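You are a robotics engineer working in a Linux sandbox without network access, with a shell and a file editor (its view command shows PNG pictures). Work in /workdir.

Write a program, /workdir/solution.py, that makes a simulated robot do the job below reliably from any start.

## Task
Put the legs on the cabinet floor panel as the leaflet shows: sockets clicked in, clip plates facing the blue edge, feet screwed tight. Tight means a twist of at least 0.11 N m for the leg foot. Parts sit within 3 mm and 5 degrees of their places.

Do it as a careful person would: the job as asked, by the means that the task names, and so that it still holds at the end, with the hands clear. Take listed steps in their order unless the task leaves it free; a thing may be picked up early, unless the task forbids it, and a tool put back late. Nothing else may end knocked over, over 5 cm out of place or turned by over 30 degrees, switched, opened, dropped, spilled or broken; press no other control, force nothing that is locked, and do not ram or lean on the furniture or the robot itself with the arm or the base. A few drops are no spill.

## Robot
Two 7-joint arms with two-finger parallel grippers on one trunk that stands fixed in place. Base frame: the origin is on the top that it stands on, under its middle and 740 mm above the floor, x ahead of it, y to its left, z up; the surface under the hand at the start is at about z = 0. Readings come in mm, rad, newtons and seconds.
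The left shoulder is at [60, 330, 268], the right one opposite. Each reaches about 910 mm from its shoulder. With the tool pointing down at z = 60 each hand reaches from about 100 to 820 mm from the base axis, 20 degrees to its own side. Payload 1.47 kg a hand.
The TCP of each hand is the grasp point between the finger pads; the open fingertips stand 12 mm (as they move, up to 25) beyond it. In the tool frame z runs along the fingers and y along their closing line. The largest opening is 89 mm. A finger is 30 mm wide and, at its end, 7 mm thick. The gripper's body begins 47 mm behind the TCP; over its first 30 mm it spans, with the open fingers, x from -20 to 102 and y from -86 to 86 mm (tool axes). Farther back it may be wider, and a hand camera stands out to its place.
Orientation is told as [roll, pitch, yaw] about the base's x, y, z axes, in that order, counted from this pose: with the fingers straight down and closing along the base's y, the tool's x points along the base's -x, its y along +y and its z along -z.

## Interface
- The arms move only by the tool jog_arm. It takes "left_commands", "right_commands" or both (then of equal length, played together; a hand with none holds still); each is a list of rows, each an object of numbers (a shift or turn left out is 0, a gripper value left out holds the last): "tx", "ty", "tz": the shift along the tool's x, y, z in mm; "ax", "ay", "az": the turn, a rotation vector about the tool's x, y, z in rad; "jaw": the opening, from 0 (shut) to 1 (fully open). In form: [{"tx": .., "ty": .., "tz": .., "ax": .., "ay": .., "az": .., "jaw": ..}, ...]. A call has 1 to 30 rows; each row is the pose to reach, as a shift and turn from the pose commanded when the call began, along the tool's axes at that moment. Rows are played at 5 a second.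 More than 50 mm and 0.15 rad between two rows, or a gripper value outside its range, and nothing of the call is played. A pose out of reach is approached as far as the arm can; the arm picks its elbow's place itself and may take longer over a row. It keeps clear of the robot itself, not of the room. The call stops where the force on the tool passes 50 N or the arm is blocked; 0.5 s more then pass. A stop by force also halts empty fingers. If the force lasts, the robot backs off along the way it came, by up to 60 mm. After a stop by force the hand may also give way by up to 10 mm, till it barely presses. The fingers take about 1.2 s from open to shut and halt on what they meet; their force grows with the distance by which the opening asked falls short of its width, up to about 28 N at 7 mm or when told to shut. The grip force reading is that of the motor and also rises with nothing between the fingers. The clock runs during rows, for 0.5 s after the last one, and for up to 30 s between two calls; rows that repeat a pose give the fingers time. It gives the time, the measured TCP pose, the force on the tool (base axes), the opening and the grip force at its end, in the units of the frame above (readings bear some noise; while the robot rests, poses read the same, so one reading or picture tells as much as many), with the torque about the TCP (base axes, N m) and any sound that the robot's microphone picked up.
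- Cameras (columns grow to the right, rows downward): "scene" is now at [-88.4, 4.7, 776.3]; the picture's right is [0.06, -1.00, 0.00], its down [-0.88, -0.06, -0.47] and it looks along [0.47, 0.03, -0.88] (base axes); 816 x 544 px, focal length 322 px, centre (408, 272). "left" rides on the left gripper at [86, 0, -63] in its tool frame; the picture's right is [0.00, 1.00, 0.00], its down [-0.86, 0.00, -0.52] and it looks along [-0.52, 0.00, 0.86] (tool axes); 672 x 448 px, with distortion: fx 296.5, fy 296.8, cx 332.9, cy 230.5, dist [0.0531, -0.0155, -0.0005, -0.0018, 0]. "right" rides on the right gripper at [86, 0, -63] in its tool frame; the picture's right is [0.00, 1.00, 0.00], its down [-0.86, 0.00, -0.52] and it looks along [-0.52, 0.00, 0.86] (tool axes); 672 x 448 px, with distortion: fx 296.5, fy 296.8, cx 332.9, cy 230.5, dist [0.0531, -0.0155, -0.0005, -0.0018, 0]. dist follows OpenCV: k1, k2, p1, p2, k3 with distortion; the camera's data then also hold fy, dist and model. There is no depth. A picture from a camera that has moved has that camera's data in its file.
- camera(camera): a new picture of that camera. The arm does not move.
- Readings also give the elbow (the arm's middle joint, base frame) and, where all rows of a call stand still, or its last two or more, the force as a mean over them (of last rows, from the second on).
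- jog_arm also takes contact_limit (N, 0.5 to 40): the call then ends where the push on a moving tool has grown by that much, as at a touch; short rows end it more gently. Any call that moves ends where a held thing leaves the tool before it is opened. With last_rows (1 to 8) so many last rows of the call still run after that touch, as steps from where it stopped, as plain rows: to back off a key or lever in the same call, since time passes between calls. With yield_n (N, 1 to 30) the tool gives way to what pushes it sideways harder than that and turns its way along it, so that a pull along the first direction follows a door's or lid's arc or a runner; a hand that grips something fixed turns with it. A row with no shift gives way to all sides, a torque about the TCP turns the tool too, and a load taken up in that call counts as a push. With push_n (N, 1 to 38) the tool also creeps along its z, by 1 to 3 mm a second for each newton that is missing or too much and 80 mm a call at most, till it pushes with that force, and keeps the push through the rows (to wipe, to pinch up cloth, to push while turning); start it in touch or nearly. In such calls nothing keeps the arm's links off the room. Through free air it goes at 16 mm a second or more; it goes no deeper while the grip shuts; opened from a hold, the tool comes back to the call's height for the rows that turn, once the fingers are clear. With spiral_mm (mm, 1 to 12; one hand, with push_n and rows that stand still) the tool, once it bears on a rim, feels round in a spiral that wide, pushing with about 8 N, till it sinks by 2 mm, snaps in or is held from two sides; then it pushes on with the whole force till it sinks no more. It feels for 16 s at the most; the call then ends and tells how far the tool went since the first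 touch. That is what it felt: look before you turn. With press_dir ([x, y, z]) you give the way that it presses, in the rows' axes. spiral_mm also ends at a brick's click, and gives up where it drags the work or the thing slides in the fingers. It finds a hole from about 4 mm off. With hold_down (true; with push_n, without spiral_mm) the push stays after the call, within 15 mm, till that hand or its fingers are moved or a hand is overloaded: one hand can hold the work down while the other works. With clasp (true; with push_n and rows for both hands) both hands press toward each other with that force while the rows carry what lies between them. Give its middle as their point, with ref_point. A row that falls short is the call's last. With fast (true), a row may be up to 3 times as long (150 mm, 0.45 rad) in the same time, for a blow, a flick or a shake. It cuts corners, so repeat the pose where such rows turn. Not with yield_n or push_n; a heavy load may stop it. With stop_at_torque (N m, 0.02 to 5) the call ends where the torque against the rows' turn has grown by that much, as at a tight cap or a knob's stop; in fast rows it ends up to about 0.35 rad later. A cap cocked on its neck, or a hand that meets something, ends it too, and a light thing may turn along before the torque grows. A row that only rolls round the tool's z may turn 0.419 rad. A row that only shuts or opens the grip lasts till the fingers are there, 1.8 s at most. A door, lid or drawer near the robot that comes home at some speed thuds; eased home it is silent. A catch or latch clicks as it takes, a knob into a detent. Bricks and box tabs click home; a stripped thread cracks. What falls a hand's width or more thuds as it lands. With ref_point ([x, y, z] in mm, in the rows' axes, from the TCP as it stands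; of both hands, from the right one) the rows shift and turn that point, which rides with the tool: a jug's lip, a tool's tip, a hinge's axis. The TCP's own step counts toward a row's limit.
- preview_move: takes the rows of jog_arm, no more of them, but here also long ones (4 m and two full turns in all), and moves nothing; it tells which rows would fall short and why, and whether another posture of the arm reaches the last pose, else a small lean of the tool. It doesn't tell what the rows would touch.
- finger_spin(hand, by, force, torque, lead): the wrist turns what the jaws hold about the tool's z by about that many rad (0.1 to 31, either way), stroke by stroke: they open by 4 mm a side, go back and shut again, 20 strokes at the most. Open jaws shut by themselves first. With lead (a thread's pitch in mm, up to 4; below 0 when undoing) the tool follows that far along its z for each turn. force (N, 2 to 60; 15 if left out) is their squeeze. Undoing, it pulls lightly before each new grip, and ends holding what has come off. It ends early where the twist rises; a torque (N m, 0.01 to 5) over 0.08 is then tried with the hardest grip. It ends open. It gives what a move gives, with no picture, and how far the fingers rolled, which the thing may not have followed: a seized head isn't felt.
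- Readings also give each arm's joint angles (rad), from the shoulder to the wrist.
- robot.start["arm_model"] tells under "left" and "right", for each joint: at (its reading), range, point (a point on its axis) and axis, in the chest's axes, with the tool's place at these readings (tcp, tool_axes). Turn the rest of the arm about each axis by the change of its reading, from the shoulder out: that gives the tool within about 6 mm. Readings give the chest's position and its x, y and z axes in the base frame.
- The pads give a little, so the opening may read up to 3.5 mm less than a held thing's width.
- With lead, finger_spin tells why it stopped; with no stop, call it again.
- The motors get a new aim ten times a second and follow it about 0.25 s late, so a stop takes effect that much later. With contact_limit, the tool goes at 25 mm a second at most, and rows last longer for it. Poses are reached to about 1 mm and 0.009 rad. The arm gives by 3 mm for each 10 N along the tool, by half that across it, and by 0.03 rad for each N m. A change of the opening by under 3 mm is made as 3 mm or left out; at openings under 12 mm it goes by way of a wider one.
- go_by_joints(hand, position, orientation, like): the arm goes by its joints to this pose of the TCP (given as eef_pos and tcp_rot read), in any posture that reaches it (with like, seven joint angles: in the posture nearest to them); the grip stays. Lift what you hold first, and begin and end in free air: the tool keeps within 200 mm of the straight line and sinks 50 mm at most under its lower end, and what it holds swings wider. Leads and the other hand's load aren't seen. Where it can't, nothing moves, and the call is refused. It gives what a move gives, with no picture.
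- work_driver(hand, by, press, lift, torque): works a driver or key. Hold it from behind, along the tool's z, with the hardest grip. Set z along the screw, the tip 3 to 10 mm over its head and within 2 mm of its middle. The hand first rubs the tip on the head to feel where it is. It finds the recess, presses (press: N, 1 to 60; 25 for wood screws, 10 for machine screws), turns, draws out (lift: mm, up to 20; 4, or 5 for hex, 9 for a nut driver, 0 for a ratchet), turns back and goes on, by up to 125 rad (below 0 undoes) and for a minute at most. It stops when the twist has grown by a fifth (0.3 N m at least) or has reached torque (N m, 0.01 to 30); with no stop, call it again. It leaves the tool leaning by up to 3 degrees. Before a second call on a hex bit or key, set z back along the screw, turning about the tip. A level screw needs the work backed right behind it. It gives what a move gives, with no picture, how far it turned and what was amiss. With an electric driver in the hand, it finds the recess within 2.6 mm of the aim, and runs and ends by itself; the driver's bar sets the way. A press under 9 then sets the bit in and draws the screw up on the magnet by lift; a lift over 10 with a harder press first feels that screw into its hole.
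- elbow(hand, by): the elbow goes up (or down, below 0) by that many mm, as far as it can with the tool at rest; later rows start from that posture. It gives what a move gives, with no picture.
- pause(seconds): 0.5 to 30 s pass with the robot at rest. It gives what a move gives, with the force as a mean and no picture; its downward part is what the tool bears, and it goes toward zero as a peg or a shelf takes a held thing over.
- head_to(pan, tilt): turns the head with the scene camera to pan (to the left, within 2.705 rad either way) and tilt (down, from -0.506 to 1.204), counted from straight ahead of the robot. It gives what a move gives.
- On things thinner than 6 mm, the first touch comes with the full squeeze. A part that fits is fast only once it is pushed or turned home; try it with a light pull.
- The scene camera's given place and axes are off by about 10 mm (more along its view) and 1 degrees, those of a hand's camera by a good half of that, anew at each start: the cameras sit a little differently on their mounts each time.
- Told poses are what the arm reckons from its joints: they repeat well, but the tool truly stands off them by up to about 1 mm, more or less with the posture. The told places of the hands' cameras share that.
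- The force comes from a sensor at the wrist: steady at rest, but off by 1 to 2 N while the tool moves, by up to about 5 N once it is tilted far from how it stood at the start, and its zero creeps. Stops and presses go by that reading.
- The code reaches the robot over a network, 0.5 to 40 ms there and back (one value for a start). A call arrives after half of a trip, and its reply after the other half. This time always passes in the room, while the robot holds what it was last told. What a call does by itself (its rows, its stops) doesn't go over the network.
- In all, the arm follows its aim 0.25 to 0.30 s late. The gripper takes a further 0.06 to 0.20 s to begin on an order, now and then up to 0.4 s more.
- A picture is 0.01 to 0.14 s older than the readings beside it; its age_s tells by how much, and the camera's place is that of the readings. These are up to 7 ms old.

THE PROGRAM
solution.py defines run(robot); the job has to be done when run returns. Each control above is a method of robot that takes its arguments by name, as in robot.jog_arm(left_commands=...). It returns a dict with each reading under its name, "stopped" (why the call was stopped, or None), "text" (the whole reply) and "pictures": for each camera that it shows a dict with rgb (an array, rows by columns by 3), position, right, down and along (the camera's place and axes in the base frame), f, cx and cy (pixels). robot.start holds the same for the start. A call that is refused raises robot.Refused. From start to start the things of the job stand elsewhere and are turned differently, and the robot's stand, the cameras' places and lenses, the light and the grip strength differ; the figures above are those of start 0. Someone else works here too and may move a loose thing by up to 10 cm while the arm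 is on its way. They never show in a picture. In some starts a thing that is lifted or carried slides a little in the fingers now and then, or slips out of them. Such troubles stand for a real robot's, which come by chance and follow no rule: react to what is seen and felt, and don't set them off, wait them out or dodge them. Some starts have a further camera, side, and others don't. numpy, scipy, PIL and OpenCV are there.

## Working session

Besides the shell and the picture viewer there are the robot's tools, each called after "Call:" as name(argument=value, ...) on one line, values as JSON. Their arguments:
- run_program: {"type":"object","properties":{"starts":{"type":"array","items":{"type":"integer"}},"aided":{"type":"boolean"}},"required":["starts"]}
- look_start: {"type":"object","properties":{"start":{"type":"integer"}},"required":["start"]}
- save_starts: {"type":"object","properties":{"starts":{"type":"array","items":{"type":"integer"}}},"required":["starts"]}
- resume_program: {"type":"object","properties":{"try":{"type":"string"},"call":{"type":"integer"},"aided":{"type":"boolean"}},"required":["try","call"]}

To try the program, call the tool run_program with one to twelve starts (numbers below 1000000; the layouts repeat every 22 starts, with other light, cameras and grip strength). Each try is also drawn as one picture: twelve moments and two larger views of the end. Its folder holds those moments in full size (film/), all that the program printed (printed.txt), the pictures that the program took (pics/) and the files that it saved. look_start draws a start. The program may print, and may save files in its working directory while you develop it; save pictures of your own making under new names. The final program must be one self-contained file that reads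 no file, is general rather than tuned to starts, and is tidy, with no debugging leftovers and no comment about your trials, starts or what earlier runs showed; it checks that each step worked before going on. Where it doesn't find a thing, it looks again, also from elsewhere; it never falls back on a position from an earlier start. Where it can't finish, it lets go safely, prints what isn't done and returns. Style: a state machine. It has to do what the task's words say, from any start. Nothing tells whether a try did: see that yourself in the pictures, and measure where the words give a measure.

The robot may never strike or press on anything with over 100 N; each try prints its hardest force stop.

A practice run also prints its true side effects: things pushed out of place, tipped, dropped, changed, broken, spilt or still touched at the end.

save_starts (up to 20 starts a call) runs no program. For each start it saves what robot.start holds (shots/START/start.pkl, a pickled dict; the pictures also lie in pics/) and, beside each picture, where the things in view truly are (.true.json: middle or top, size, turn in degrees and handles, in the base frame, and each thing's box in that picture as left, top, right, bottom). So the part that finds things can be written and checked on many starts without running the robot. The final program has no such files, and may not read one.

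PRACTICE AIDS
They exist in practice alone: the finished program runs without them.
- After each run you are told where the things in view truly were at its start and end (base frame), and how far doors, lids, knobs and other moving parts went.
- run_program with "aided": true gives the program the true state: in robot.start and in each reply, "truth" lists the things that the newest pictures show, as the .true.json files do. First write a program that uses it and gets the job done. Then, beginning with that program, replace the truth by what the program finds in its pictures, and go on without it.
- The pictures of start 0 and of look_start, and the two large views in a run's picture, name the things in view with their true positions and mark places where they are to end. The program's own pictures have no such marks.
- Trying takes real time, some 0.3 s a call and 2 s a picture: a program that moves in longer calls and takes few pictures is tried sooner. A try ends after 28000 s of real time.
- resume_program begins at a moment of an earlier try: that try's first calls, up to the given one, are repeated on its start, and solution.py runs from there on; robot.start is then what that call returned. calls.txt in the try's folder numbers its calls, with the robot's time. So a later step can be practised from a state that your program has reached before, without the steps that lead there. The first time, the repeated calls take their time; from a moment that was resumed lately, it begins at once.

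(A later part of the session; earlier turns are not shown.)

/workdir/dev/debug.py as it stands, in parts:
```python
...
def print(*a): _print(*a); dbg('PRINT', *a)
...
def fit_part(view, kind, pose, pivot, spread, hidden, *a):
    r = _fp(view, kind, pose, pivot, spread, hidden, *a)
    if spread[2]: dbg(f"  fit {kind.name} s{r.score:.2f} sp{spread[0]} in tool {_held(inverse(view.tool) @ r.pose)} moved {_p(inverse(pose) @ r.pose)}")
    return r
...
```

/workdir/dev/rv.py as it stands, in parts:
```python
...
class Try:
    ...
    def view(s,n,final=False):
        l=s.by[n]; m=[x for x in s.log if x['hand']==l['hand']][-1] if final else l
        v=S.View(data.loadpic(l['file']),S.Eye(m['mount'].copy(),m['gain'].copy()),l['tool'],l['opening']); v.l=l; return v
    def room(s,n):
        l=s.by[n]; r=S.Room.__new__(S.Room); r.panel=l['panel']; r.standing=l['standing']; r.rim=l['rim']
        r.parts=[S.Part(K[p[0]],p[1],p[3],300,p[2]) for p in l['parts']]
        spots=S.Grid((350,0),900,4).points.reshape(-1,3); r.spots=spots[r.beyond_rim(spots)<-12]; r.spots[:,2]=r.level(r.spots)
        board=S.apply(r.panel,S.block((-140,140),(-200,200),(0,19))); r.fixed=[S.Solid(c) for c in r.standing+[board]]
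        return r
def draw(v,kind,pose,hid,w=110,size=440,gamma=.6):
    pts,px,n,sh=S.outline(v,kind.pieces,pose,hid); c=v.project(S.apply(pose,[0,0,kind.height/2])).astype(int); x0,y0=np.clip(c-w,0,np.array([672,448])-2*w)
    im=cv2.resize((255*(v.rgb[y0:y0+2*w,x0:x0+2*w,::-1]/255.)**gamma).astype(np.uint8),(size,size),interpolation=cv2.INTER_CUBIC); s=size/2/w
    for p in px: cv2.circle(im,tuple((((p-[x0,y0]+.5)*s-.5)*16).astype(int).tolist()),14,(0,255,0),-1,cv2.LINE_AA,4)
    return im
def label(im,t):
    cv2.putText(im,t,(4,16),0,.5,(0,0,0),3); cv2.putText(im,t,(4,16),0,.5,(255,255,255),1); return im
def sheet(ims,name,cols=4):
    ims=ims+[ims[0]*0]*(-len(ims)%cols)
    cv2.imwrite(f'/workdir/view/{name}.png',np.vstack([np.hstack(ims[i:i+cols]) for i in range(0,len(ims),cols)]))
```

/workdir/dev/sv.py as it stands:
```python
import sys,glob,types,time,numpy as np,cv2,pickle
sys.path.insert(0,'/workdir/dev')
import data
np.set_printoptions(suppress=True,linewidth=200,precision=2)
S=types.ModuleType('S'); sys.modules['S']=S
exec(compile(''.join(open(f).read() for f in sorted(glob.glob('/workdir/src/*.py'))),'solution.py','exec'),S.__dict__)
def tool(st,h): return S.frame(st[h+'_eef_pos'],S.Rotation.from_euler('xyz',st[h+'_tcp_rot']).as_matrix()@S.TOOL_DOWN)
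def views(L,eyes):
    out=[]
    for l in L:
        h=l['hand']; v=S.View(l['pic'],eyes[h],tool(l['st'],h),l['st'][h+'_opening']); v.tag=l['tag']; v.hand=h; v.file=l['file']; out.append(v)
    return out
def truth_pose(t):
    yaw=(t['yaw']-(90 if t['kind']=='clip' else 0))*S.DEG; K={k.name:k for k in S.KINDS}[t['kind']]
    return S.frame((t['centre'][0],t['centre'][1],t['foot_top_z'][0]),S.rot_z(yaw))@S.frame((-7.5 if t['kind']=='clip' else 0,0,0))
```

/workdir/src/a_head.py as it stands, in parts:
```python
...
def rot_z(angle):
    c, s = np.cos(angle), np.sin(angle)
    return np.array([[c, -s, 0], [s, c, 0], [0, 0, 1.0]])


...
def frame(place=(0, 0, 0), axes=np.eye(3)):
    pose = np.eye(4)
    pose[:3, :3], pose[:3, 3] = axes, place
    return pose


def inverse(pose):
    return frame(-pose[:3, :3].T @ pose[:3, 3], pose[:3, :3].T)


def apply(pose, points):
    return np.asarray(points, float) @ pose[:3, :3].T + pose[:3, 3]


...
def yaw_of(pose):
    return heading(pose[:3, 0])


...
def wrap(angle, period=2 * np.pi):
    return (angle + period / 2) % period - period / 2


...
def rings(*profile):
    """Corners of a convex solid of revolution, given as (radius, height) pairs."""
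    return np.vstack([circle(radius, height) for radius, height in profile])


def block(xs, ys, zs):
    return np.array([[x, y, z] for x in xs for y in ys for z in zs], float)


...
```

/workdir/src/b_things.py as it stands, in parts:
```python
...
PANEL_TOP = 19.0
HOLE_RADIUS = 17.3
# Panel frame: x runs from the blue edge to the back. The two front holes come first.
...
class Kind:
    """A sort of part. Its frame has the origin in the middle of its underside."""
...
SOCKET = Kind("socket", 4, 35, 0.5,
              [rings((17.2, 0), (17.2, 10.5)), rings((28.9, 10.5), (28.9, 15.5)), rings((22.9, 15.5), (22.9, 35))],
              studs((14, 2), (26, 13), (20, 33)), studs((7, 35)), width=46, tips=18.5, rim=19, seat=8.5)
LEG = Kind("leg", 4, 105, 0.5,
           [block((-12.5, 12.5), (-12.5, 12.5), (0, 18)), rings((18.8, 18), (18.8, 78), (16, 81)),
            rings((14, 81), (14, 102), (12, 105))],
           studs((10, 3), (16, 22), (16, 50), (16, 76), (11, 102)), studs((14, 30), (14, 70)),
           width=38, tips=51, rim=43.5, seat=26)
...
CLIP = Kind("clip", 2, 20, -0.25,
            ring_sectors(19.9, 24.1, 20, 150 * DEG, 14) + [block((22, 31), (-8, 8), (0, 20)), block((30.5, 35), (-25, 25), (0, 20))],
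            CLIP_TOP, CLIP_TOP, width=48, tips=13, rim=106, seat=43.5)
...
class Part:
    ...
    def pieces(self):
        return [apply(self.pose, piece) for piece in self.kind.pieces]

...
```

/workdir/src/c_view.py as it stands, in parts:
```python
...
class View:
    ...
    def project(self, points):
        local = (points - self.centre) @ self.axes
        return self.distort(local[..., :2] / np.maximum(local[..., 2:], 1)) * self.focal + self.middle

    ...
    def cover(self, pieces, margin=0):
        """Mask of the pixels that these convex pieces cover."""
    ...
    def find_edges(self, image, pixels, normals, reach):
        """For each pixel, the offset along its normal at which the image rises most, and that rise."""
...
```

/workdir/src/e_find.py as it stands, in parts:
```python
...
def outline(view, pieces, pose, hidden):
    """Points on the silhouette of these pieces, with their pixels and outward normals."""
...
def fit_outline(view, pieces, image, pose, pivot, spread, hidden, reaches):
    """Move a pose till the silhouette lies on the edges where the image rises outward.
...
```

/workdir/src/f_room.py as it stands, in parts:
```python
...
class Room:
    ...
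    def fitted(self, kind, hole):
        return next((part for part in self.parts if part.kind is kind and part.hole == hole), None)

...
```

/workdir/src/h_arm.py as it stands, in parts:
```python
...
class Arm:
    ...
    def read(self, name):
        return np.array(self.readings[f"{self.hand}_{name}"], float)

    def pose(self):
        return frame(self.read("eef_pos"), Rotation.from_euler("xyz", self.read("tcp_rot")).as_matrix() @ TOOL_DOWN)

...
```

```bash
cd /workdir && sed -n 724,745p runs/023_start1/debug.txt | cut -c1-215; echo ...; sed -n 768,784p runs/023_start1/debug.txt | cut -c1-260; echo; sed -n 984,990p runs/023_start1/debug.txt | cut -c1-260; grep -n "stop_at_torque" runs/023_start0/debug.txt | grep stopped | cut -c1-250
```

```text
== insert cpu26
   500 t718 l jog_ 5  [274.8, 111.1, 177.1] [0.1, 0.1, 140.3] F[0.0, 0.2, 0.2] T[-0.02, 0.02, -0.03] op53.6 q[0.2, -0.6, 0.5, 2.7, 0.3, 1.0, -0.2]  
   501 t718 l jog_ 2  [274.9, 109.3, 177.5] [-0.4, -0.1, 140.3] F[-0.1, 0.2, 0.1] T[-0.02, 0.01, -0.03] op53.6 q[0.2, -0.6, 0.5, 2.7, 0.3, 1.0, -0.2]  
   502 t720 l jog_ 2  [275.1, 110.4, 177.1] [0.1, 0.1, 140.3] F[0.0, 0.1, 0.1] T[-0.01, 0.01, -0.02] op53.6 q[0.2, -0.6, 0.5, 2.7, 0.3, 1.0, -0.2]  
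   503 t722 l jog_ 11 {'contact_limit': 4} [274.0, 110.1, 166.6] [-0.1, 0.6, 140.3] F[-0.2, 0.2, -0.1] T[-0.04, -0.01, -0.03] op53.6 q[0.2, -0.6, 0.5, 2.7, 0.3, 1.0, -0.2]  
   504 t725 l jog_ 17 {'contact_limit': 4} [273.9, 110.4, 157.2] [-0.1, 0.6, 139.8] F[-0.2, 0.2, 1.1] T[0.02, 0.08, -0.02] op53.6 q[0.2, -0.6, 0.6, 2.7, 0.3, 1.0, -0.2] stopped in row 10 (left hand): the force on th
== screw cpu26
   505 t727 l jog_ 9 {'stop_at_torque': 0.3} [274.6, 110.7, 156.5] [-0.1, 0.6, 79.9] F[0.3, 0.3, 0.1] T[0.01, 0.02, -0.02] op53.6 q[0.5, -0.5, 0.3, 2.7, 0.2, 0.9, -1.1]  
   506 t728 l jog_ 1  [274.6, 110.7, 156.5] [-0.1, 0.6, 79.9] F[0.2, 0.1, 0.4] T[-0.02, 0.04, -0.03] op65.1 q[0.5, -0.5, 0.3, 2.7, 0.2, 0.9, -1.1]  
   507 t732 l jog_ 18  [274.1, 109.6, 156.8] [0.0, 0.4, -152.4] F[-0.1, 0.5, 0.6] T[-0.08, 0.01, -0.02] op65.1 q[0.0, -0.7, 0.8, 2.7, 0.5, 1.0, 0.9]  
   508 t735 l jog_ 12  [274.0, 109.5, 156.2] [-0.1, 0.9, -62.9] F[0.0, 0.1, 0.4] T[-0.01, 0.02, -0.03] op65.1 q[-0.3, -0.9, 1.0, 2.6, 0.8, 1.2, 2.2]  
   509 t736 l jog_ 2  [275.4, 110.1, 156.0] [-0.4, 0.5, -62.5] F[0.1, 0.2, 0.3] T[-0.02, 0.03, -0.03] op65.1 q[-0.3, -0.9, 1.0, 2.6, 0.8, 1.2, 2.2]  
   510 t737 l jog_ 2  [274.2, 109.4, 157.3] [0.3, 0.5, -63.0] F[-0.1, 0.0, 0.5] T[-0.01, -0.01, -0.03] op65.1 q[-0.3, -0.9, 1.0, 2.6, 0.8, 1.2, 2.2]  
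   511 t738 l jog_ 2  [274.6, 110.5, 156.3] [-0.4, 0.5, -62.5] F[0.0, 0.1, 0.3] T[-0.02, 0.02, -0.02] op65.1 q[-0.3, -0.9, 1.0, 2.6, 0.8, 1.2, 2.2]  
   512 t740 l jog_ 1  [274.7, 110.5, 156.4] [-0.5, 0.5, -62.5] F[0.2, 0.1, 0.5] T[-0.02, 0.03, -0.03] op53.6 q[-0.3, -0.9, 1.0, 2.6, 0.8, 1.2, 2.2]  
   513 t744 l jog_ 18 {'stop_at_torque': 0.3} [273.5, 109.8, 155.5] [-0.5, 1.2, 169.8] F[2.1, 1.2, 0.7] T[0.06, -0.21, 0.0] op53.6 q[0.2, -0.6, 0.7, 2.7, 0.4, 1.0, 0.3]  
   514 t747 l jog_ 12 {'stop_at_torque': 0.3} [274.7, 110.3, 154.9] [-0.3, 0.6, 79.5] F[2.6, 0.3, 0.5] T[-0.07, -0.34, -0.01] op53.6 q[0.5, -0.5, 0.3, 2.7, 0.2, 0.9, -1.1]  
   515 t748 l jog_ 1  [274.7, 110.3, 154.5] [0.4, 0.9, 79.6] F[0.1, 0.3, 0.3] T[-0.04, 0.04, -0.04] op65.1 q[0.5, -0.5, 0.3, 2.7, 0.2, 0.9, -1.1]  
   516 t752 l jog_ 18  [273.5, 110.0, 155.1] [-0.1, 0.6, -152.4] F[0.0, 0.0, 0.1] T[-0.01, 0.0, -0.03] op65.1 q[0.0, -0.6, 0.8, 2.7, 0.5, 1.0, 0.9]  
   517 t755 l jog_ 12  [274.3, 110.0, 154.5] [0.0, 0.7, -62.8] F[0.0, 0.4, 0.4] T[-0.06, 0.02, -0.03] op65.1 q[-0.3, -0.9, 1.0, 2.6, 0.8, 1.2, 2.2]  
   518 t756 l jog_ 2  [275.2, 109.7, 155.2] [-0.2, 0.4, -62.7] F[-0.1, -0.3, 0.5] T[0.03, 0.01, -0.03] op65.1 q[-0.3, -0.9, 1.0, 2.6, 0.8, 1.2, 2.2]  
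   519 t757 l jog_ 2  [274.0, 110.0, 155.2] [-0.2, 0.5, -62.7] F[-0.1, 0.3, 0.3] T[-0.04, 0.0, -0.03] op65.1 q[-0.3, -0.9, 1.0, 2.6, 0.8, 1.2, 2.2]  
...
   542 t809 l jog_ 1  [274.4, 110.4, 150.5] [0.0, 0.4, 79.5] F[0.3, 0.3, 0.6] T[-0.05, 0.06, -0.03] op65.1 q[0.5, -0.5, 0.3, 2.7, 0.2, 0.9, -1.1]  
   543 t814 l jog_ 18  [273.5, 110.9, 148.9] [0.1, 0.1, -152.3] F[0.2, 0.1, 0.3] T[-0.01, 0.05, -0.03] op65.1 q[0.0, -0.6, 0.8, 2.7, 0.5, 1.0, 0.9]  
   544 t816 l jog_ 12  [274.6, 109.4, 151.0] [0.0, 0.7, -62.7] F[-0.3, 0.5, 0.3] T[-0.08, -0.02, -0.02] op65.1 q[-0.3, -0.8, 1.0, 2.6, 0.8, 1.2, 2.2]  
   545 t817 l jog_ 2  [274.5, 109.4, 151.0] [0.0, 0.7, -62.8] F[-0.2, 0.4, 0.2] T[-0.06, -0.01, -0.03] op65.1 q[-0.3, -0.8, 1.0, 2.6, 0.8, 1.2, 2.2]  
   546 t818 l jog_ 2  [274.4, 110.3, 149.7] [-0.3, 0.3, -62.8] F[0.0, 0.4, 0.4] T[-0.06, 0.02, -0.03] op65.1 q[-0.3, -0.8, 1.0, 2.7, 0.8, 1.2, 2.2]  
   547 t819 l jog_ 2  [274.8, 109.9, 151.1] [0.0, 0.7, -62.8] F[-0.2, 0.4, -0.1] T[-0.06, -0.01, -0.03] op65.1 q[-0.3, -0.8, 1.0, 2.6, 0.7, 1.2, 2.2]  
   548 t821 l jog_ 1  [274.8, 109.8, 151.2] [0.0, 0.7, -62.8] F[-0.1, 0.5, 0.4] T[-0.06, 0.01, -0.03] op52.9 q[-0.3, -0.8, 1.0, 2.6, 0.7, 1.2, 2.2]  
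   549 t825 l jog_ 18 {'stop_at_torque': 0.3} [274.0, 109.8, 150.2] [-0.2, 1.0, 169.7] F[1.9, 0.2, 2.8] T[-0.02, -0.02, 0.01] op52.9 q[0.2, -0.6, 0.6, 2.7, 0.4, 0.9, 0.3]  
   550 t827 l jog_ 12 {'stop_at_torque': 0.3} [274.8, 110.6, 150.1] [0.1, 0.6, 144.4] F[0.2, -0.2, 1.2] T[-0.06, 0.01, 0.26] op52.9 q[0.3, -0.5, 0.5, 2.7, 0.3, 0.9, -0.1] stopped in row 4 (left hand): the torque grew by the amount asked; the commanded pose is 
   551 t828 l jog_ 1  [274.7, 110.6, 150.0] [0.2, 0.5, 144.1] F[0.0, 0.3, 0.1] T[-0.05, 0.02, -0.02] op65.5 q[0.3, -0.5, 0.5, 2.7, 0.3, 0.9, -0.1]  
== check cpu26
   552 t829 l jog_ 1  [274.8, 110.3, 180.0] [0.1, 0.6, 144.1] F[0.2, 0.2, 0.0] T[-0.01, 0.03, -0.02] op65.5 q[0.3, -0.6, 0.5, 2.7, 0.3, 1.0, -0.1]  
   553 t830 l jog_ 2  [274.6, 110.6, 239.5] [0.1, 0.6, 144.2] F[0.0, 0.4, -0.1] T[-0.04, 0.02, -0.02] op65.5 q[0.3, -0.7, 0.4, 2.5, 0.3, 1.2, -0.1]  
   554 look
  panel [0.44, 0.03, -0.07] -0.01
  fit foot s1.00 sp0.4 in tool [-0.83, -0.1, 133.16] ax[0.7, 0.1] yaw144.2 moved [-0.1, -0.0, 0.4] [0.0, -0.1, -0.0]
== choose cpu27

   714 t1092 l jog_ 2  [444.2, 109.5, 157.1] [-0.2, 0.4, 132.2] F[-0.2, 0.2, 0.4] T[-0.04, 0.0, -0.02] op65.5 q[0.1, -0.0, 0.4, 2.3, 0.0, 0.9, -0.3]  
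   715 t1093 l jog_ 2  [444.2, 109.6, 156.9] [0.0, 0.0, 132.2] F[-0.1, 0.2, 0.5] T[-0.03, 0.02, -0.02] op65.5 q[0.1, 0.0, 0.4, 2.3, 0.0, 0.9, -0.3]  
   716 t1096 l jog_ 1  [444.3, 109.6, 157.2] [0.1, 0.0, 132.2] F[0.0, 0.3, 0.7] T[-0.05, 0.01, -0.02] op53.6 q[0.1, 0.0, 0.4, 2.3, 0.0, 0.9, -0.3]  
   717 t1097 l jog_ 14 {'stop_at_torque': 0.3} [444.3, 110.0, 157.1] [0.0, 0.0, 115.2] F[-0.3, 0.0, 0.4] T[-0.01, 0.02, -0.02] op53.6 q[0.1, 0.0, 0.4, 2.3, 0.0, 0.9, -0.6] stopped in row 4 (left hand): the torque grew by the amount asked; the commanded pose is
   718 t1098 l jog_ 1  [444.3, 110.0, 157.0] [0.0, 0.0, 115.2] F[-0.2, 0.0, 0.4] T[0.0, -0.01, -0.02] op65.1 q[0.1, 0.0, 0.4, 2.3, 0.0, 0.9, -0.6]  
PRINT Setback: the foot did not get tight
== recover cpu34
692:   486 t710 l jog_ 18 {'stop_at_torque': 0.3} [274.2, 209.2, 158.0] [-0.1, 0.2, -88.0] F[0.9, -0.9, 0.8] T[0.09, 0.18, 0.0] op53.6 q[-0.1, -0.9, 0.6, 2.8, 0.5, 1.1, 1.7] stopped in row 4 (left hand): the torque grew by the amount asked; the comma
813:   582 t881 r jog_ 12 {'stop_at_torque': 0.3} [274.7, -70.0, 148.3] [0.0, 0.3, -107.6] F[0.5, -0.2, 0.4] T[-0.11, -0.04, -0.01] op53.6 q[0.6, -0.4, 0.3, 2.6, 0.1, 0.9, -0.5] stopped in row 5 (right hand): the torque grew by the amount asked; the 
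```

```bash
cd /workdir && sed -n 952,985p runs/023_start1/debug.txt | grep -v "fit\|panel" | cut -c1-200 | sed -n '4,24p'; echo; sed -n 680,693p runs/023_start0/debug.txt | cut -c1-200; grep -rh "torque grew" runs/01*/printed.txt | head -3 | cut -c1-400
```

```text
   691 look
== insert cpu34
   692 t1053 l jog_ 5  [444.1, 109.8, 178.1] [0.0, -0.1, 79.9] F[-0.4, 0.2, 0.1] T[-0.03, -0.04, -0.01] op53.6 q[0.1, -0.0, 0.5, 2.2, 0.0, 0.9, -1.2]  
   693 t1054 l jog_ 2  [445.1, 109.5, 179.1] [0.0, -0.1, 80.0] F[-0.2, 0.1, -0.1] T[-0.02, -0.03, -0.02] op53.6 q[0.1, -0.0, 0.5, 2.2, 0.0, 0.9, -1.2]  
   694 t1055 l jog_ 2  [444.7, 109.9, 178.8] [0.6, 0.3, 80.0] F[-0.6, 0.2, -0.3] T[-0.04, -0.06, -0.04] op53.6 q[0.1, -0.0, 0.5, 2.2, 0.0, 1.0, -1.2]  
   695 t1058 l jog_ 12 {'contact_limit': 4} [444.7, 109.6, 168.0] [0.2, 0.1, 79.7] F[-0.4, 0.2, 0.0] T[-0.03, -0.04, -0.02] op53.6 q[0.1, -0.0, 0.5, 2.2, 0.0, 0.9, -1.2]  
   696 t1060 l jog_ 17 {'contact_limit': 4} [444.3, 110.1, 158.4] [-0.2, 0.1, 79.7] F[-0.3, 0.4, 1.1] T[-0.02, 0.07, -0.02] op53.6 q[0.1, -0.0, 0.5, 2.3, 0.0, 0.9, -1.2] stopped in row 11 (left hand):
== screw cpu34
   697 t1062 l jog_ 7 {'stop_at_torque': 0.3} [444.4, 110.0, 158.0] [0.0, 0.0, 34.9] F[-0.1, 0.6, 0.4] T[-0.06, -0.03, -0.02] op53.6 q[0.1, 0.0, 0.5, 2.3, 0.0, 0.9, -2.0]  
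   698 t1063 l jog_ 1  [444.4, 110.1, 158.0] [0.0, 0.0, 34.8] F[-0.2, 0.6, 0.3] T[-0.09, -0.01, -0.02] op65.1 q[0.1, 0.0, 0.5, 2.3, 0.0, 0.9, -2.0]  
   699 t1067 l jog_ 14  [444.6, 109.6, 157.5] [-0.2, 0.3, 132.1] F[0.0, 0.4, 0.3] T[-0.07, 0.03, -0.02] op65.1 q[0.1, -0.0, 0.4, 2.3, -0.0, 0.9, -0.3]  
   700 t1068 l jog_ 2  [444.6, 109.2, 158.7] [-0.2, 0.3, 132.1] F[0.0, 0.3, 0.4] T[-0.04, 0.02, -0.02] op65.1 q[0.1, -0.0, 0.4, 2.3, 0.0, 0.9, -0.3]  
   701 t1069 l jog_ 2  [443.6, 109.9, 157.4] [0.0, -0.1, 132.1] F[-0.1, 0.4, 0.6] T[-0.07, 0.01, -0.01] op65.1 q[0.1, 0.0, 0.4, 2.3, 0.0, 0.9, -0.3]  
   702 t1070 l jog_ 2  [444.9, 109.4, 158.5] [0.0, -0.1, 132.1] F[-0.2, 0.3, 0.1] T[-0.05, 0.0, -0.01] op65.1 q[0.1, 0.0, 0.4, 2.2, -0.0, 0.9, -0.3]  
   703 t1071 l jog_ 1  [444.9, 109.5, 158.6] [-0.1, 0.2, 132.5] F[0.0, 0.6, 0.6] T[-0.09, 0.0, -0.02] op53.6 q[0.1, -0.0, 0.4, 2.3, 0.0, 0.9, -0.3]  
   704 t1075 l jog_ 14 {'stop_at_torque': 0.3} [444.7, 110.0, 157.7] [0.0, 0.0, 34.5] F[-0.4, -1.2, 3.1] T[-0.18, 0.03, 0.0] op53.6 q[0.1, 0.0, 0.4, 2.3, 0.0, 0.9, -2.0]  
   705 t1076 l jog_ 1  [444.2, 110.6, 156.7] [0.0, 0.0, 34.4] F[-0.2, 0.2, 0.4] T[-0.03, -0.02, -0.03] op65.1 q[0.1, 0.0, 0.4, 2.3, 0.0, 0.9, -2.0]  
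   706 t1079 l jog_ 14  [445.1, 109.7, 157.4] [-0.1, -0.1, 132.5] F[-0.4, 0.2, 0.4] T[-0.03, -0.03, -0.01] op65.1 q[0.1, 0.0, 0.4, 2.3, -0.0, 0.9, -0.3]  
   707 t1080 l jog_ 2  [443.8, 109.8, 158.1] [-0.4, 0.4, 132.4] F[-0.1, 0.3, 0.4] T[-0.04, 0.0, -0.02] op65.1 q[0.1, -0.0, 0.4, 2.3, -0.0, 0.9, -0.3]  
   708 t1081 l jog_ 2  [445.0, 109.7, 157.8] [-0.1, 0.0, 131.9] F[-0.2, 0.0, 0.3] T[-0.02, -0.02, -0.01] op65.1 q[0.1, 0.0, 0.4, 2.3, -0.0, 0.9, -0.3]  
   709 t1082 l jog_ 2  [444.7, 109.8, 157.5] [-0.1, 0.0, 132.4] F[-0.3, 0.1, 0.1] T[0.0, -0.02, -0.01] op65.1 q[0.1, 0.0, 0.4, 2.3, -0.0, 0.9, -0.3]  

   475 t687 l jog_ 2  [274.4, 209.5, 179.1] [-0.3, -0.5, 120.1] F[1.0, -0.4, 0.5] T[0.07, 0.15, 0.02] op52.8 q[0.5, -0.8, 0.1, 2.8, 0.0, 1.1, -0.6]  
   476 t690 l jog_ 12 {'contact_limit': 4} [275.3, 209.9, 167.5] [-0.3, -0.5, 120.1] F[0.5, -0.8, 0.2] T[0.12, 0.07, 0.02] op52.8 q[0.5, -0.8, 0.1, 2.8, 0.0, 1.1, -0.6]  
   477 t693 l jog_ 17 {'contact_limit': 4} [275.3, 210.3, 157.7] [-0.1, -0.1, 120.1] F[0.5, -0.6, 1.1] T[0.1, 0.12, 0.02] op52.8 q[0.5, -0.8, 0.0, 2.9, 0.0, 1.0, -0.6] stopped in row 11 (left hand): t
== screw cpu31
   478 t696 l jog_ 9 {'stop_at_torque': 0.3} [275.5, 209.6, 157.6] [0.0, -0.3, 60.2] F[-0.5, 0.6, 0.8] T[0.24, 0.29, 0.03] op52.8 q[0.7, -0.8, -0.2, 2.9, -0.1, 1.0, -1.5]  
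   479 t697 l jog_ 1  [276.1, 209.7, 157.7] [0.0, -0.3, 60.2] F[0.9, -0.9, 0.2] T[0.12, 0.12, 0.02] op64.4 q[0.7, -0.8, -0.2, 2.9, -0.1, 1.0, -1.5]  
   480 t701 l jog_ 18  [274.6, 209.7, 157.2] [-0.1, -0.1, -172.5] F[0.8, -1.0, 0.6] T[0.14, 0.1, 0.01] op64.4 q[0.2, -0.8, 0.3, 2.9, 0.2, 1.0, 0.4]  
   481 t704 l jog_ 12  [274.2, 209.4, 157.6] [0.1, -0.3, -82.3] F[0.8, -0.7, 0.6] T[0.1, 0.12, 0.02] op64.4 q[-0.1, -0.9, 0.6, 2.8, 0.5, 1.1, 1.8]  
   482 t705 l jog_ 2  [275.6, 208.4, 157.6] [-0.4, -0.2, -82.4] F[0.8, -0.5, 0.7] T[0.07, 0.11, 0.01] op64.4 q[-0.1, -0.9, 0.6, 2.8, 0.5, 1.1, 1.8]  
   483 t706 l jog_ 2  [274.3, 209.5, 157.4] [0.1, -0.3, -82.4] F[0.9, -0.4, 0.4] T[0.05, 0.13, 0.01] op64.4 q[-0.1, -0.9, 0.6, 2.9, 0.5, 1.1, 1.8]  
   484 t707 l jog_ 2  [274.8, 209.2, 157.7] [-0.4, 0.3, -82.4] F[0.9, -0.9, 0.9] T[0.13, 0.13, 0.01] op64.4 q[-0.1, -0.9, 0.6, 2.8, 0.5, 1.2, 1.8]  
   485 t709 l jog_ 1  [274.9, 209.2, 157.9] [-0.4, 0.3, -82.4] F[1.0, -0.9, 1.0] T[0.13, 0.14, 0.01] op53.6 q[-0.1, -0.9, 0.6, 2.8, 0.5, 1.2, 1.8]  
   486 t710 l jog_ 18 {'stop_at_torque': 0.3} [274.2, 209.2, 158.0] [-0.1, 0.2, -88.0] F[0.9, -0.9, 0.8] T[0.09, 0.18, 0.0] op53.6 q[-0.1, -0.9, 0.6, 2.8, 0.5, 1.1, 1.7] stopped in row 4 (left hand): 
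   487 t711 l jog_ 1  [274.2, 209.2, 157.9] [-0.1, 0.2, -88.0] F[0.9, -1.0, 0.7] T[0.15, 0.14, 0.02] op64.4 q[-0.1, -0.9, 0.6, 2.8, 0.5, 1.1, 1.7]  
```

```bash
cd /workdir && sed -i 's/^HOLE_RADIUS = 17.3/HOLE_RADIUS = 17.6/; s/rings((28.9, 10.5), (28.9, 15.5)), rings((22.9, 15.5), (22.9, 35))/rings((28.6, 10.5), (28.6, 15.5)), rings((22.6, 15.5), (22.6, 35))/' src/b_things.py && cat > dev/t34.py <<'EOF'
from rv import *
ims=[]
for tag in ('023_start1','023_start0'):
  T=Try(tag)
  for l in T.log:
    if not l['load'] or l['load'][0]!='leg': continue
    v=T.view(l['n']); pose=v.tool@l['load'][1]; pivot=S.frame(S.apply(v.tool,(0,0,14)),v.tool[:3,:3])
    fits=[S.fit_part(v,S.LEG,pose@S.frame(axes=S.rot_z(a*S.DEG)),pivot,(.5,.2,.4,0,.004,.3),v.fingers,(6,4,2.5)) for a in (0,22,45,67)]
    y=lambda p:S.wrap(S.yaw_of(S.inverse(v.tool)@p),S.QUARTER)/S.DEG
    print(tag[9:],l['n'],l['state'],'prior %.1f'%y(pose),[(round(y(f.pose),1),round(f.score,2)) for f in fits])
    if tag[-1]=='1' and l['n'] in (230,253,277,280,349,352,378,335):
        f=max(fits,key=lambda f:f.score); c=v.project(S.apply(f.pose,[8,0,8])); 
        k=S.Kind('x',1,10,0,S.LEG.pieces,None,None,0,0,0,0); ims.append(label(draw(v,k,f.pose,v.fingers,60,400),f"{l['n']} {y(f.pose):.1f}"))
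sheet(ims,'a')
EOF
cd dev && python3 t34.py | sed 's/np.float64//g'
```

```text
1 227 pick prior 40.1 [((42.2), (0.89)), ((36.6), (0.76)), ((-4.9), (0.62)), ((42.7), (0.85))]
1 230 aim prior 42.2 [((42.0), (0.85)), ((41.6), (0.88)), ((0.1), (0.59)), ((43.9), (0.79))]
1 251 pick prior -0.1 [((-21.9), (0.72)), ((-21.2), (0.72)), ((-26.1), (0.61)), ((-42.1), (0.63))]
1 253 aim prior -21.9 [((-21.3), (0.87)), ((-37.6), (0.74)), ((38.7), (0.68)), ((-22.5), (0.88))]
1 277 pick prior -20.1 [((-34.4), (0.74)), ((-36.6), (0.77)), ((-39.0), (0.78)), ((8.7), (0.55))]
1 280 aim prior -39.0 [((-36.7), (0.75)), ((-37.5), (0.78)), ((9.8), (0.54)), ((-34.8), (0.75))]
1 332 put_down prior -38.5 [((-37.3), (0.76)), ((-37.7), (0.75)), ((5.3), (0.56)), ((-35.4), (0.78))]
1 349 pick prior -40.0 [((-38.2), (0.88)), ((-38.8), (0.89)), ((10.3), (0.6)), ((-37.5), (0.85))]
1 352 aim prior -38.8 [((-37.4), (0.68)), ((-39.0), (0.72)), ((14.6), (0.5)), ((-19.3), (0.57))]
1 376 pick prior -10.1 [((-15.7), (0.55)), ((-16.2), (0.53)), ((39.4), (0.37)), ((-15.6), (0.54))]
1 378 aim prior -15.7 [((-13.7), (0.53)), ((-17.9), (0.5)), ((39.7), (0.4)), ((-13.9), (0.52))]
0 242 pick prior 29.7 [((26.7), (0.56)), ((25.4), (0.63)), ((13.1), (0.5)), ((43.2), (0.49))]
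0 245 aim prior 23.3 [((23.4), (0.89)), ((23.0), (0.88)), ((-18.6), (0.66)), ((-43.7), (0.71))]
0 267 pick prior 0.1 [((-3.4), (0.64)), ((-4.4), (0.66)), ((44.0), (0.52)), ((31.2), (0.45))]
0 269 aim prior -4.5 [((-5.1), (0.81)), ((-4.9), (0.81)), ((40.4), (0.63)), ((-3.7), (0.64))]
0 292 pick prior 30.1 [((12.9), (0.47)), ((12.4), (0.44)), ((9.8), (0.42)), ((44.2), (0.32))]
0 294 aim prior 12.9 [((13.2), (0.72)), ((11.5), (0.7)), ((-33.5), (0.56)), ((12.5), (0.76))]
0 321 pick prior 0.1 [((1.4), (0.44)), ((-18.8), (0.47)), ((-44.6), (0.58)), ((25.5), (0.55))]
0 323 put_down prior -44.6 [((-41.7), (0.44)), ((26.0), (0.42)), ((2.1), (0.31)), ((-21.2), (0.34))]
0 340 pick prior -40.1 [((43.4), (0.74)), ((42.9), (0.77)), ((15.1), (0.5)), ((-4.3), (0.49))]
0 342 aim prior 42.9 [((40.4), (0.82)), ((39.8), (0.76)), ((-10.9), (0.57)), ((41.2), (0.82))]
```

View /workdir/view/a.png

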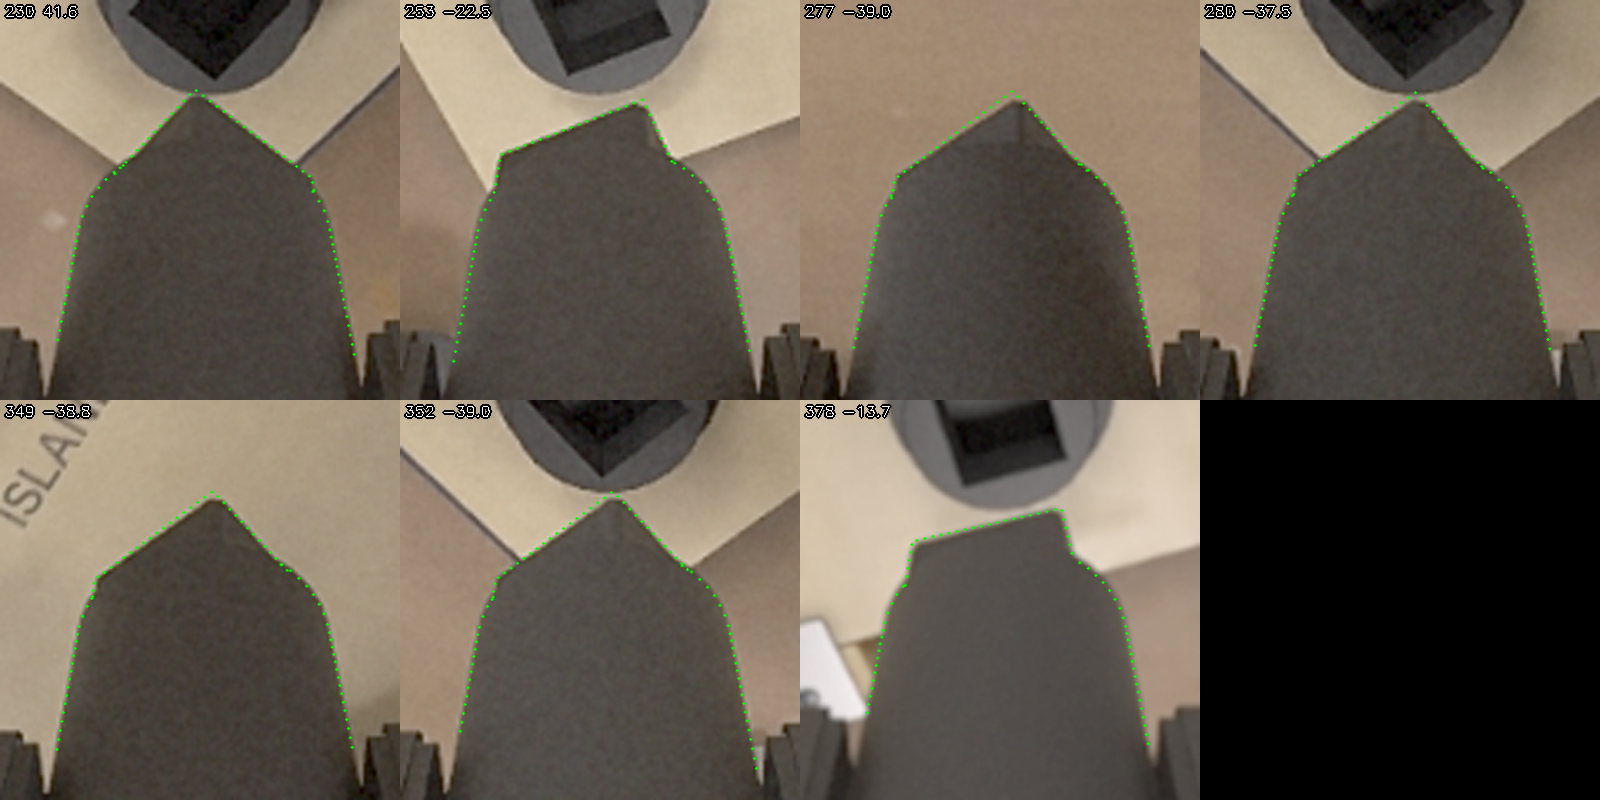

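```bash
cd /workdir && cat > dev/t35.py <<'EOF'
from rv import *
from dataclasses import replace
V=[]
for tag in ('023_start1','023_start0'):
  T=Try(tag)
  for l in T.log:
    if l['load'] and l['load'][0]=='leg' and l['state']!='pick': v=T.view(l['n']); V.append((v,v.tool@l['load'][1]))
def ev(b,c,h,r,show=False):
    P=[np.vstack([S.block((-b,b),(-b,b),(0,)),S.block((-h,h),(-h,h),(c,18))]),S.rings((r,18),(r,78),(16,81)),S.LEG.pieces[2]]
    k=replace(S.LEG,pieces=P); out=[]
    for v,pose in V:
        pivot=S.frame(S.apply(v.tool,(0,0,14)),v.tool[:3,:3]); im=v.warm+.5*v.bright; ys=[]
        for a in (-6,6):
            p,ag,sh=S.fit_outline(v,P,im,pose@S.frame(axes=S.rot_z(a*S.DEG)),pivot,(.5,.2,.4,0,.004,.3),v.fingers,(6,4,2.5,2.5)); ys.append(S.yaw_of(S.inverse(v.tool)@p)/S.DEG)
        pts,px,n,_=S.outline(v,P,p,v.fingers); off,rise=v.find_edges(im,px,n,2.5); t=(pts[:,2]<15)&(rise>.03); bd=(pts[:,2]>=17)&(rise>.03)
        out.append((ag,off[t].mean(),np.sqrt((off[t]**2).mean()),off[bd].mean(),abs(ys[0]-ys[1]),*(S.inverse(v.tool)@p)[[0,2],3]))
        if show: print(v.l['n'],np.round(ys,1))
    print(b,c,h,r,np.mean(out,0).round(2))
for a in((12.5,2,12.5,18.8),(11.5,2,12.5,18.8),(11.5,3,12.5,18.6),(11,3,12.5,18.6),(11,3,12.3,18.6),(10.5,3,12.3,18.6),(10.5,2,12.3,18.6),(11.5,1,12.3,18.6),(12,1,12,18.6),(11,1.5,12.3,18.5)): ev(*a)
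EOF
cd dev && python3 t35.py
```

```text
12.5 2 12.5 18.8 [ 0.85 -0.15  0.58  0.    1.82  1.2  74.88]
11.5 2 12.5 18.8 [ 0.89  0.05  0.44 -0.25  1.69  1.81 75.14]
11.5 3 12.5 18.6 [ 0.86  0.06  0.45 -0.04  1.75  2.   75.08]
11 3 12.5 18.6 [ 0.87  0.14  0.5  -0.13  1.81  2.23 75.15]
11 3 12.3 18.6 [ 0.87  0.31  0.53 -0.14  2.25  2.28 75.17]
10.5 3 12.3 18.6 [ 0.86  0.39  0.61 -0.18  2.09  2.35 75.19]
10.5 2 12.3 18.6 [ 0.87  0.11  0.43 -0.09  1.71  2.13 75.11]
11.5 1 12.3 18.6 [ 0.85  0.    0.47  0.05  1.8   1.78 75.  ]
12 1 12 18.6 [ 0.82  0.06  0.66  0.11  1.98  1.7  74.96]
11 1.5 12.3 18.5 [ 0.82  0.03  0.48  0.14  1.76  1.99 75.03]
```

```bash
cd /workdir && cat > dev/t35.py <<'EOF'
from rv import *
from dataclasses import replace
V=[]
for tag in ('023_start1','023_start0'):
  T=Try(tag)
  for l in T.log:
    if l['load'] and l['load'][0]=='leg' and l['state']=='aim': v=T.view(l['n']); V.append((v,v.tool@l['load'][1]))
def octa(h,k,z): return np.vstack([S.block((-h,h),(k-h,h-k),(z,)),S.block((k-h,h-k),(-h,h),(z,))])
def ev(b,c,h,k,r,show=False):
    P=[np.vstack([octa(b,k,0),octa(h,k,c),octa(h,k,18)]),S.rings((r,18),(r,78),(16,81)),S.LEG.pieces[2]]
    out=[];Y=[]
    for v,pose in V:
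        pivot=S.frame(S.apply(v.tool,(0,0,14)),v.tool[:3,:3]); im=v.warm+.5*v.bright; ys=[]
        for a in (-6,6):
            p,ag,sh=S.fit_outline(v,P,im,pose@S.frame(axes=S.rot_z(a*S.DEG)),pivot,(.5,.2,.4,0,.004,.3),v.fingers,(6,4,2.5,2.5)); ys.append(S.wrap(S.yaw_of(S.inverse(v.tool)@p),S.QUARTER)/S.DEG)
        pts,px,n,_=S.outline(v,P,p,v.fingers); off,rise=v.find_edges(im,px,n,2.5); t=(pts[:,2]<15)&(rise>.03); bd=(pts[:,2]>=17)&(rise>.03)
        out.append((ag,off[t].mean(),np.sqrt((off[t]**2).mean()),off[bd].mean(),abs(ys[0]-ys[1]),*(S.inverse(v.tool)@p)[[0,2],3])); Y.append(ys)
    print(b,c,h,k,r,np.mean(out,0).round(2))
    if show: print(np.round(Y,1).tolist())
for a in((12.5,2,12.5,0,18.8,1),(11.5,2,12.5,0,18.8,1),(12.5,2,12.5,1,18.8),(12.5,2,12.5,1.5,18.8,1),(12.5,2,12.5,2,18.8),(12,1,12.5,1,18.8),(11.5,2,12.5,1,18.8),(12.3,2,12.3,1,18.6),(12.7,2,12.7,1.5,18.6),(11.7,1.5,12.7,1,18.6)): ev(*a)
v,pose=V[2]; c=v.project(S.apply(pose,[0,0,8])).astype(int); ims=[]
for v,pose in (V[2],V[1],V[4]):
    c=v.project(S.apply(pose,[0,0,6])).astype(int); ims.append(cv2.resize((255*(v.rgb[c[1]-40:c[1]+30,c[0]-45:c[0]+45,::-1]/255.)**.4).astype(np.uint8),None,fx=6,fy=6,interpolation=cv2.INTER_CUBIC))
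sheet(ims,'a',3)
EOF
cd dev && python3 t35.py
```

```text
12.5 2 12.5 0 18.8 [ 0.87 -0.09  0.54  0.05  0.66 -0.44 75.11]
[[42.5, 42.0], [-22.6, -21.4], [-35.4, -36.9], [-37.2, -37.8], [-13.6, -13.7], [23.8, 23.1], [-5.1, -5.0], [12.2, 13.1], [40.4, 40.1]]
11.5 2 12.5 0 18.8 [ 0.91  0.08  0.41 -0.23  0.54  0.17 75.39]
[[41.3, 42.0], [-22.0, -20.6], [-35.0, -35.2], [-35.8, -36.7], [-13.8, -14.0], [23.1, 22.8], [-5.0, -5.0], [13.3, 12.8], [40.1, 39.7]]
12.5 2 12.5 1 18.8 [ 0.87 -0.01  0.54  0.06  0.74 -0.42 75.1 ]
12.5 2 12.5 1.5 18.8 [ 0.87  0.04  0.62  0.06  0.7  -0.4  75.11]
[[41.8, 41.9], [-22.5, -21.1], [-35.3, -36.9], [-36.4, -37.7], [-13.2, -13.7], [23.8, 23.1], [-4.1, -4.1], [12.2, 11.8], [40.2, 39.9]]
12.5 2 12.5 2 18.8 [ 0.86  0.09  0.7   0.04  0.97 -0.37 75.12]
12 1 12.5 1 18.8 [ 0.9   0.09  0.4  -0.09  0.48 -0.11 75.24]
11.5 2 12.5 1 18.8 [ 0.91  0.2   0.36 -0.22  0.55  0.19 75.38]
12.3 2 12.3 1 18.6 [ 0.79  0.03  0.72  0.24  0.67 -0.17 75.15]
12.7 2 12.7 1.5 18.6 [ 0.78 -0.08  0.73  0.33  1.21 -0.45 75.04]
11.7 1.5 12.7 1 18.6 [ 0.86 -0.02  0.4   0.16  0.3  -0.03 75.19]
```

View /workdir/view/a.png

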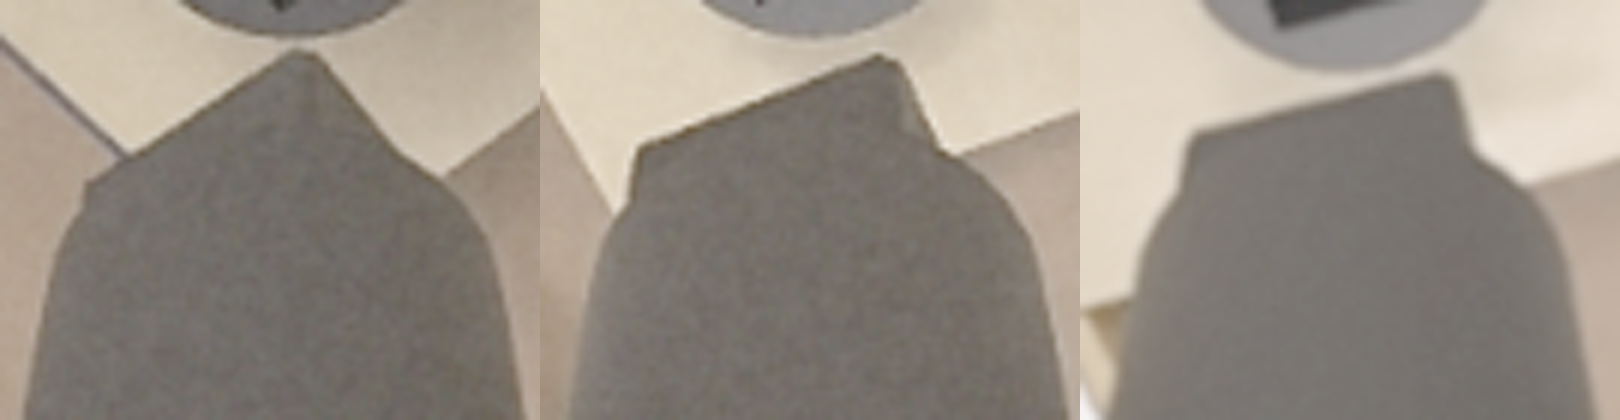

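```bash
cd /workdir && python3 - <<'EOF'
import re
p='src/b_things.py'; s=open(p).read()
s=s.replace('''[block((-12.5, 12.5), (-12.5, 12.5), (0, 18)), rings((18.8, 18), (18.8, 78), (16, 81)),
            rings((14, 81), (14, 102), (12, 105))],''','''[TENON, rings((18.7, 18), (18.7, 78), (16, 81)), rings((14, 81), (14, 102), (12, 105))],''')
s=s.replace('''LEG = Kind("leg"''','''TENON = np.vstack([block((-half + a, half - a), (-half + b, half - b), (z,))
                   for half, z in ((11.7, 0), (12.6, 1.5), (12.6, 18)) for a, b in ((0, 1), (1, 0))])
LEG = Kind("leg"''')
open(p,'w').write(s)
EOF
cat > dev/t36.py <<'EOF'
from rv import *
ims=[]
for tag in ('023_start0','023_start1'):
  T=Try(tag)
  for l in T.log:
    if l['state']=='check' and l['parts'][-1][0]=='clip':
        v=T.view(l['n']); r=T.room(l['n']); part=r.parts[-1]; leg=r.fitted(S.LEG,part.hole)
        hid=v.fingers|v.cover([S.apply(leg.pose,S.rings((19,37),(19,78),(16,81))),S.apply(leg.pose,S.LEG.pieces[2])],2)
        im=v.warm-.25*v.bright
        fits=[S.fit_outline(v,S.CLIP.pieces,im,part.pose@S.frame(axes=S.rot_z(a*S.DEG)),part.pose,(.8,.8,1,.01,.01,.2),hid,(8,5,3,2.5)) for a in range(-30,31,15)]
        print(tag,l['n'],[(round(S.yaw_of(S.inverse(part.pose)@f[0])/S.DEG,1),round(f[1],2),round(f[2],2)) for f in fits])
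        f=max(fits,key=lambda f:f[1]); print((S.inverse(part.pose)@f[0])[:3,3]); ims.append(label(draw(v,S.CLIP,f[0],hid,80,400),str(l['n'])))
  for l in T.log:
    if l['state']=='aim' and l['load'][0]=='clip':
        v=T.view(l['n']); ims.append(label(draw(v,S.CLIP,v.tool@l['load'][1],v.fingers,150,400),str(l['n'])))
sheet(ims,'a')
EOF
cd dev && python3 t36.py | sed 's/np.float64//g'
```

```text
023_start0 403 [((-17.5), (0.75), (0.57)), ((-17.5), (0.75), (0.57)), ((-17.4), (0.75), (0.58)), ((-4.7), (0.38), (0.56)), ((23.2), (0.3), (0.57))]
[-1.44 -0.82  0.49]
023_start0 457 [((-12.3), (0.47), (0.49)), ((-5.8), (0.51), (0.48)), ((0.4), (0.59), (0.46)), ((0.5), (0.59), (0.47)), ((34.0), (0.42), (0.48))]
[-0.44 -0.06 -0.37]
023_start1 414 [((-23.5), (0.4), (0.61)), ((-1.0), (0.68), (0.6)), ((-1.0), (0.68), (0.6)), ((15.1), (0.43), (0.6)), ((25.6), (0.42), (0.6))]
[-0.9  -0.31  0.43]
023_start1 468 [((-27.3), (0.22), (0.59)), ((-8.0), (0.27), (0.59)), ((7.9), (0.28), (0.57)), ((14.4), (0.55), (0.58)), ((14.5), (0.56), (0.58))]
[-0.95 -0.29  0.43]
```

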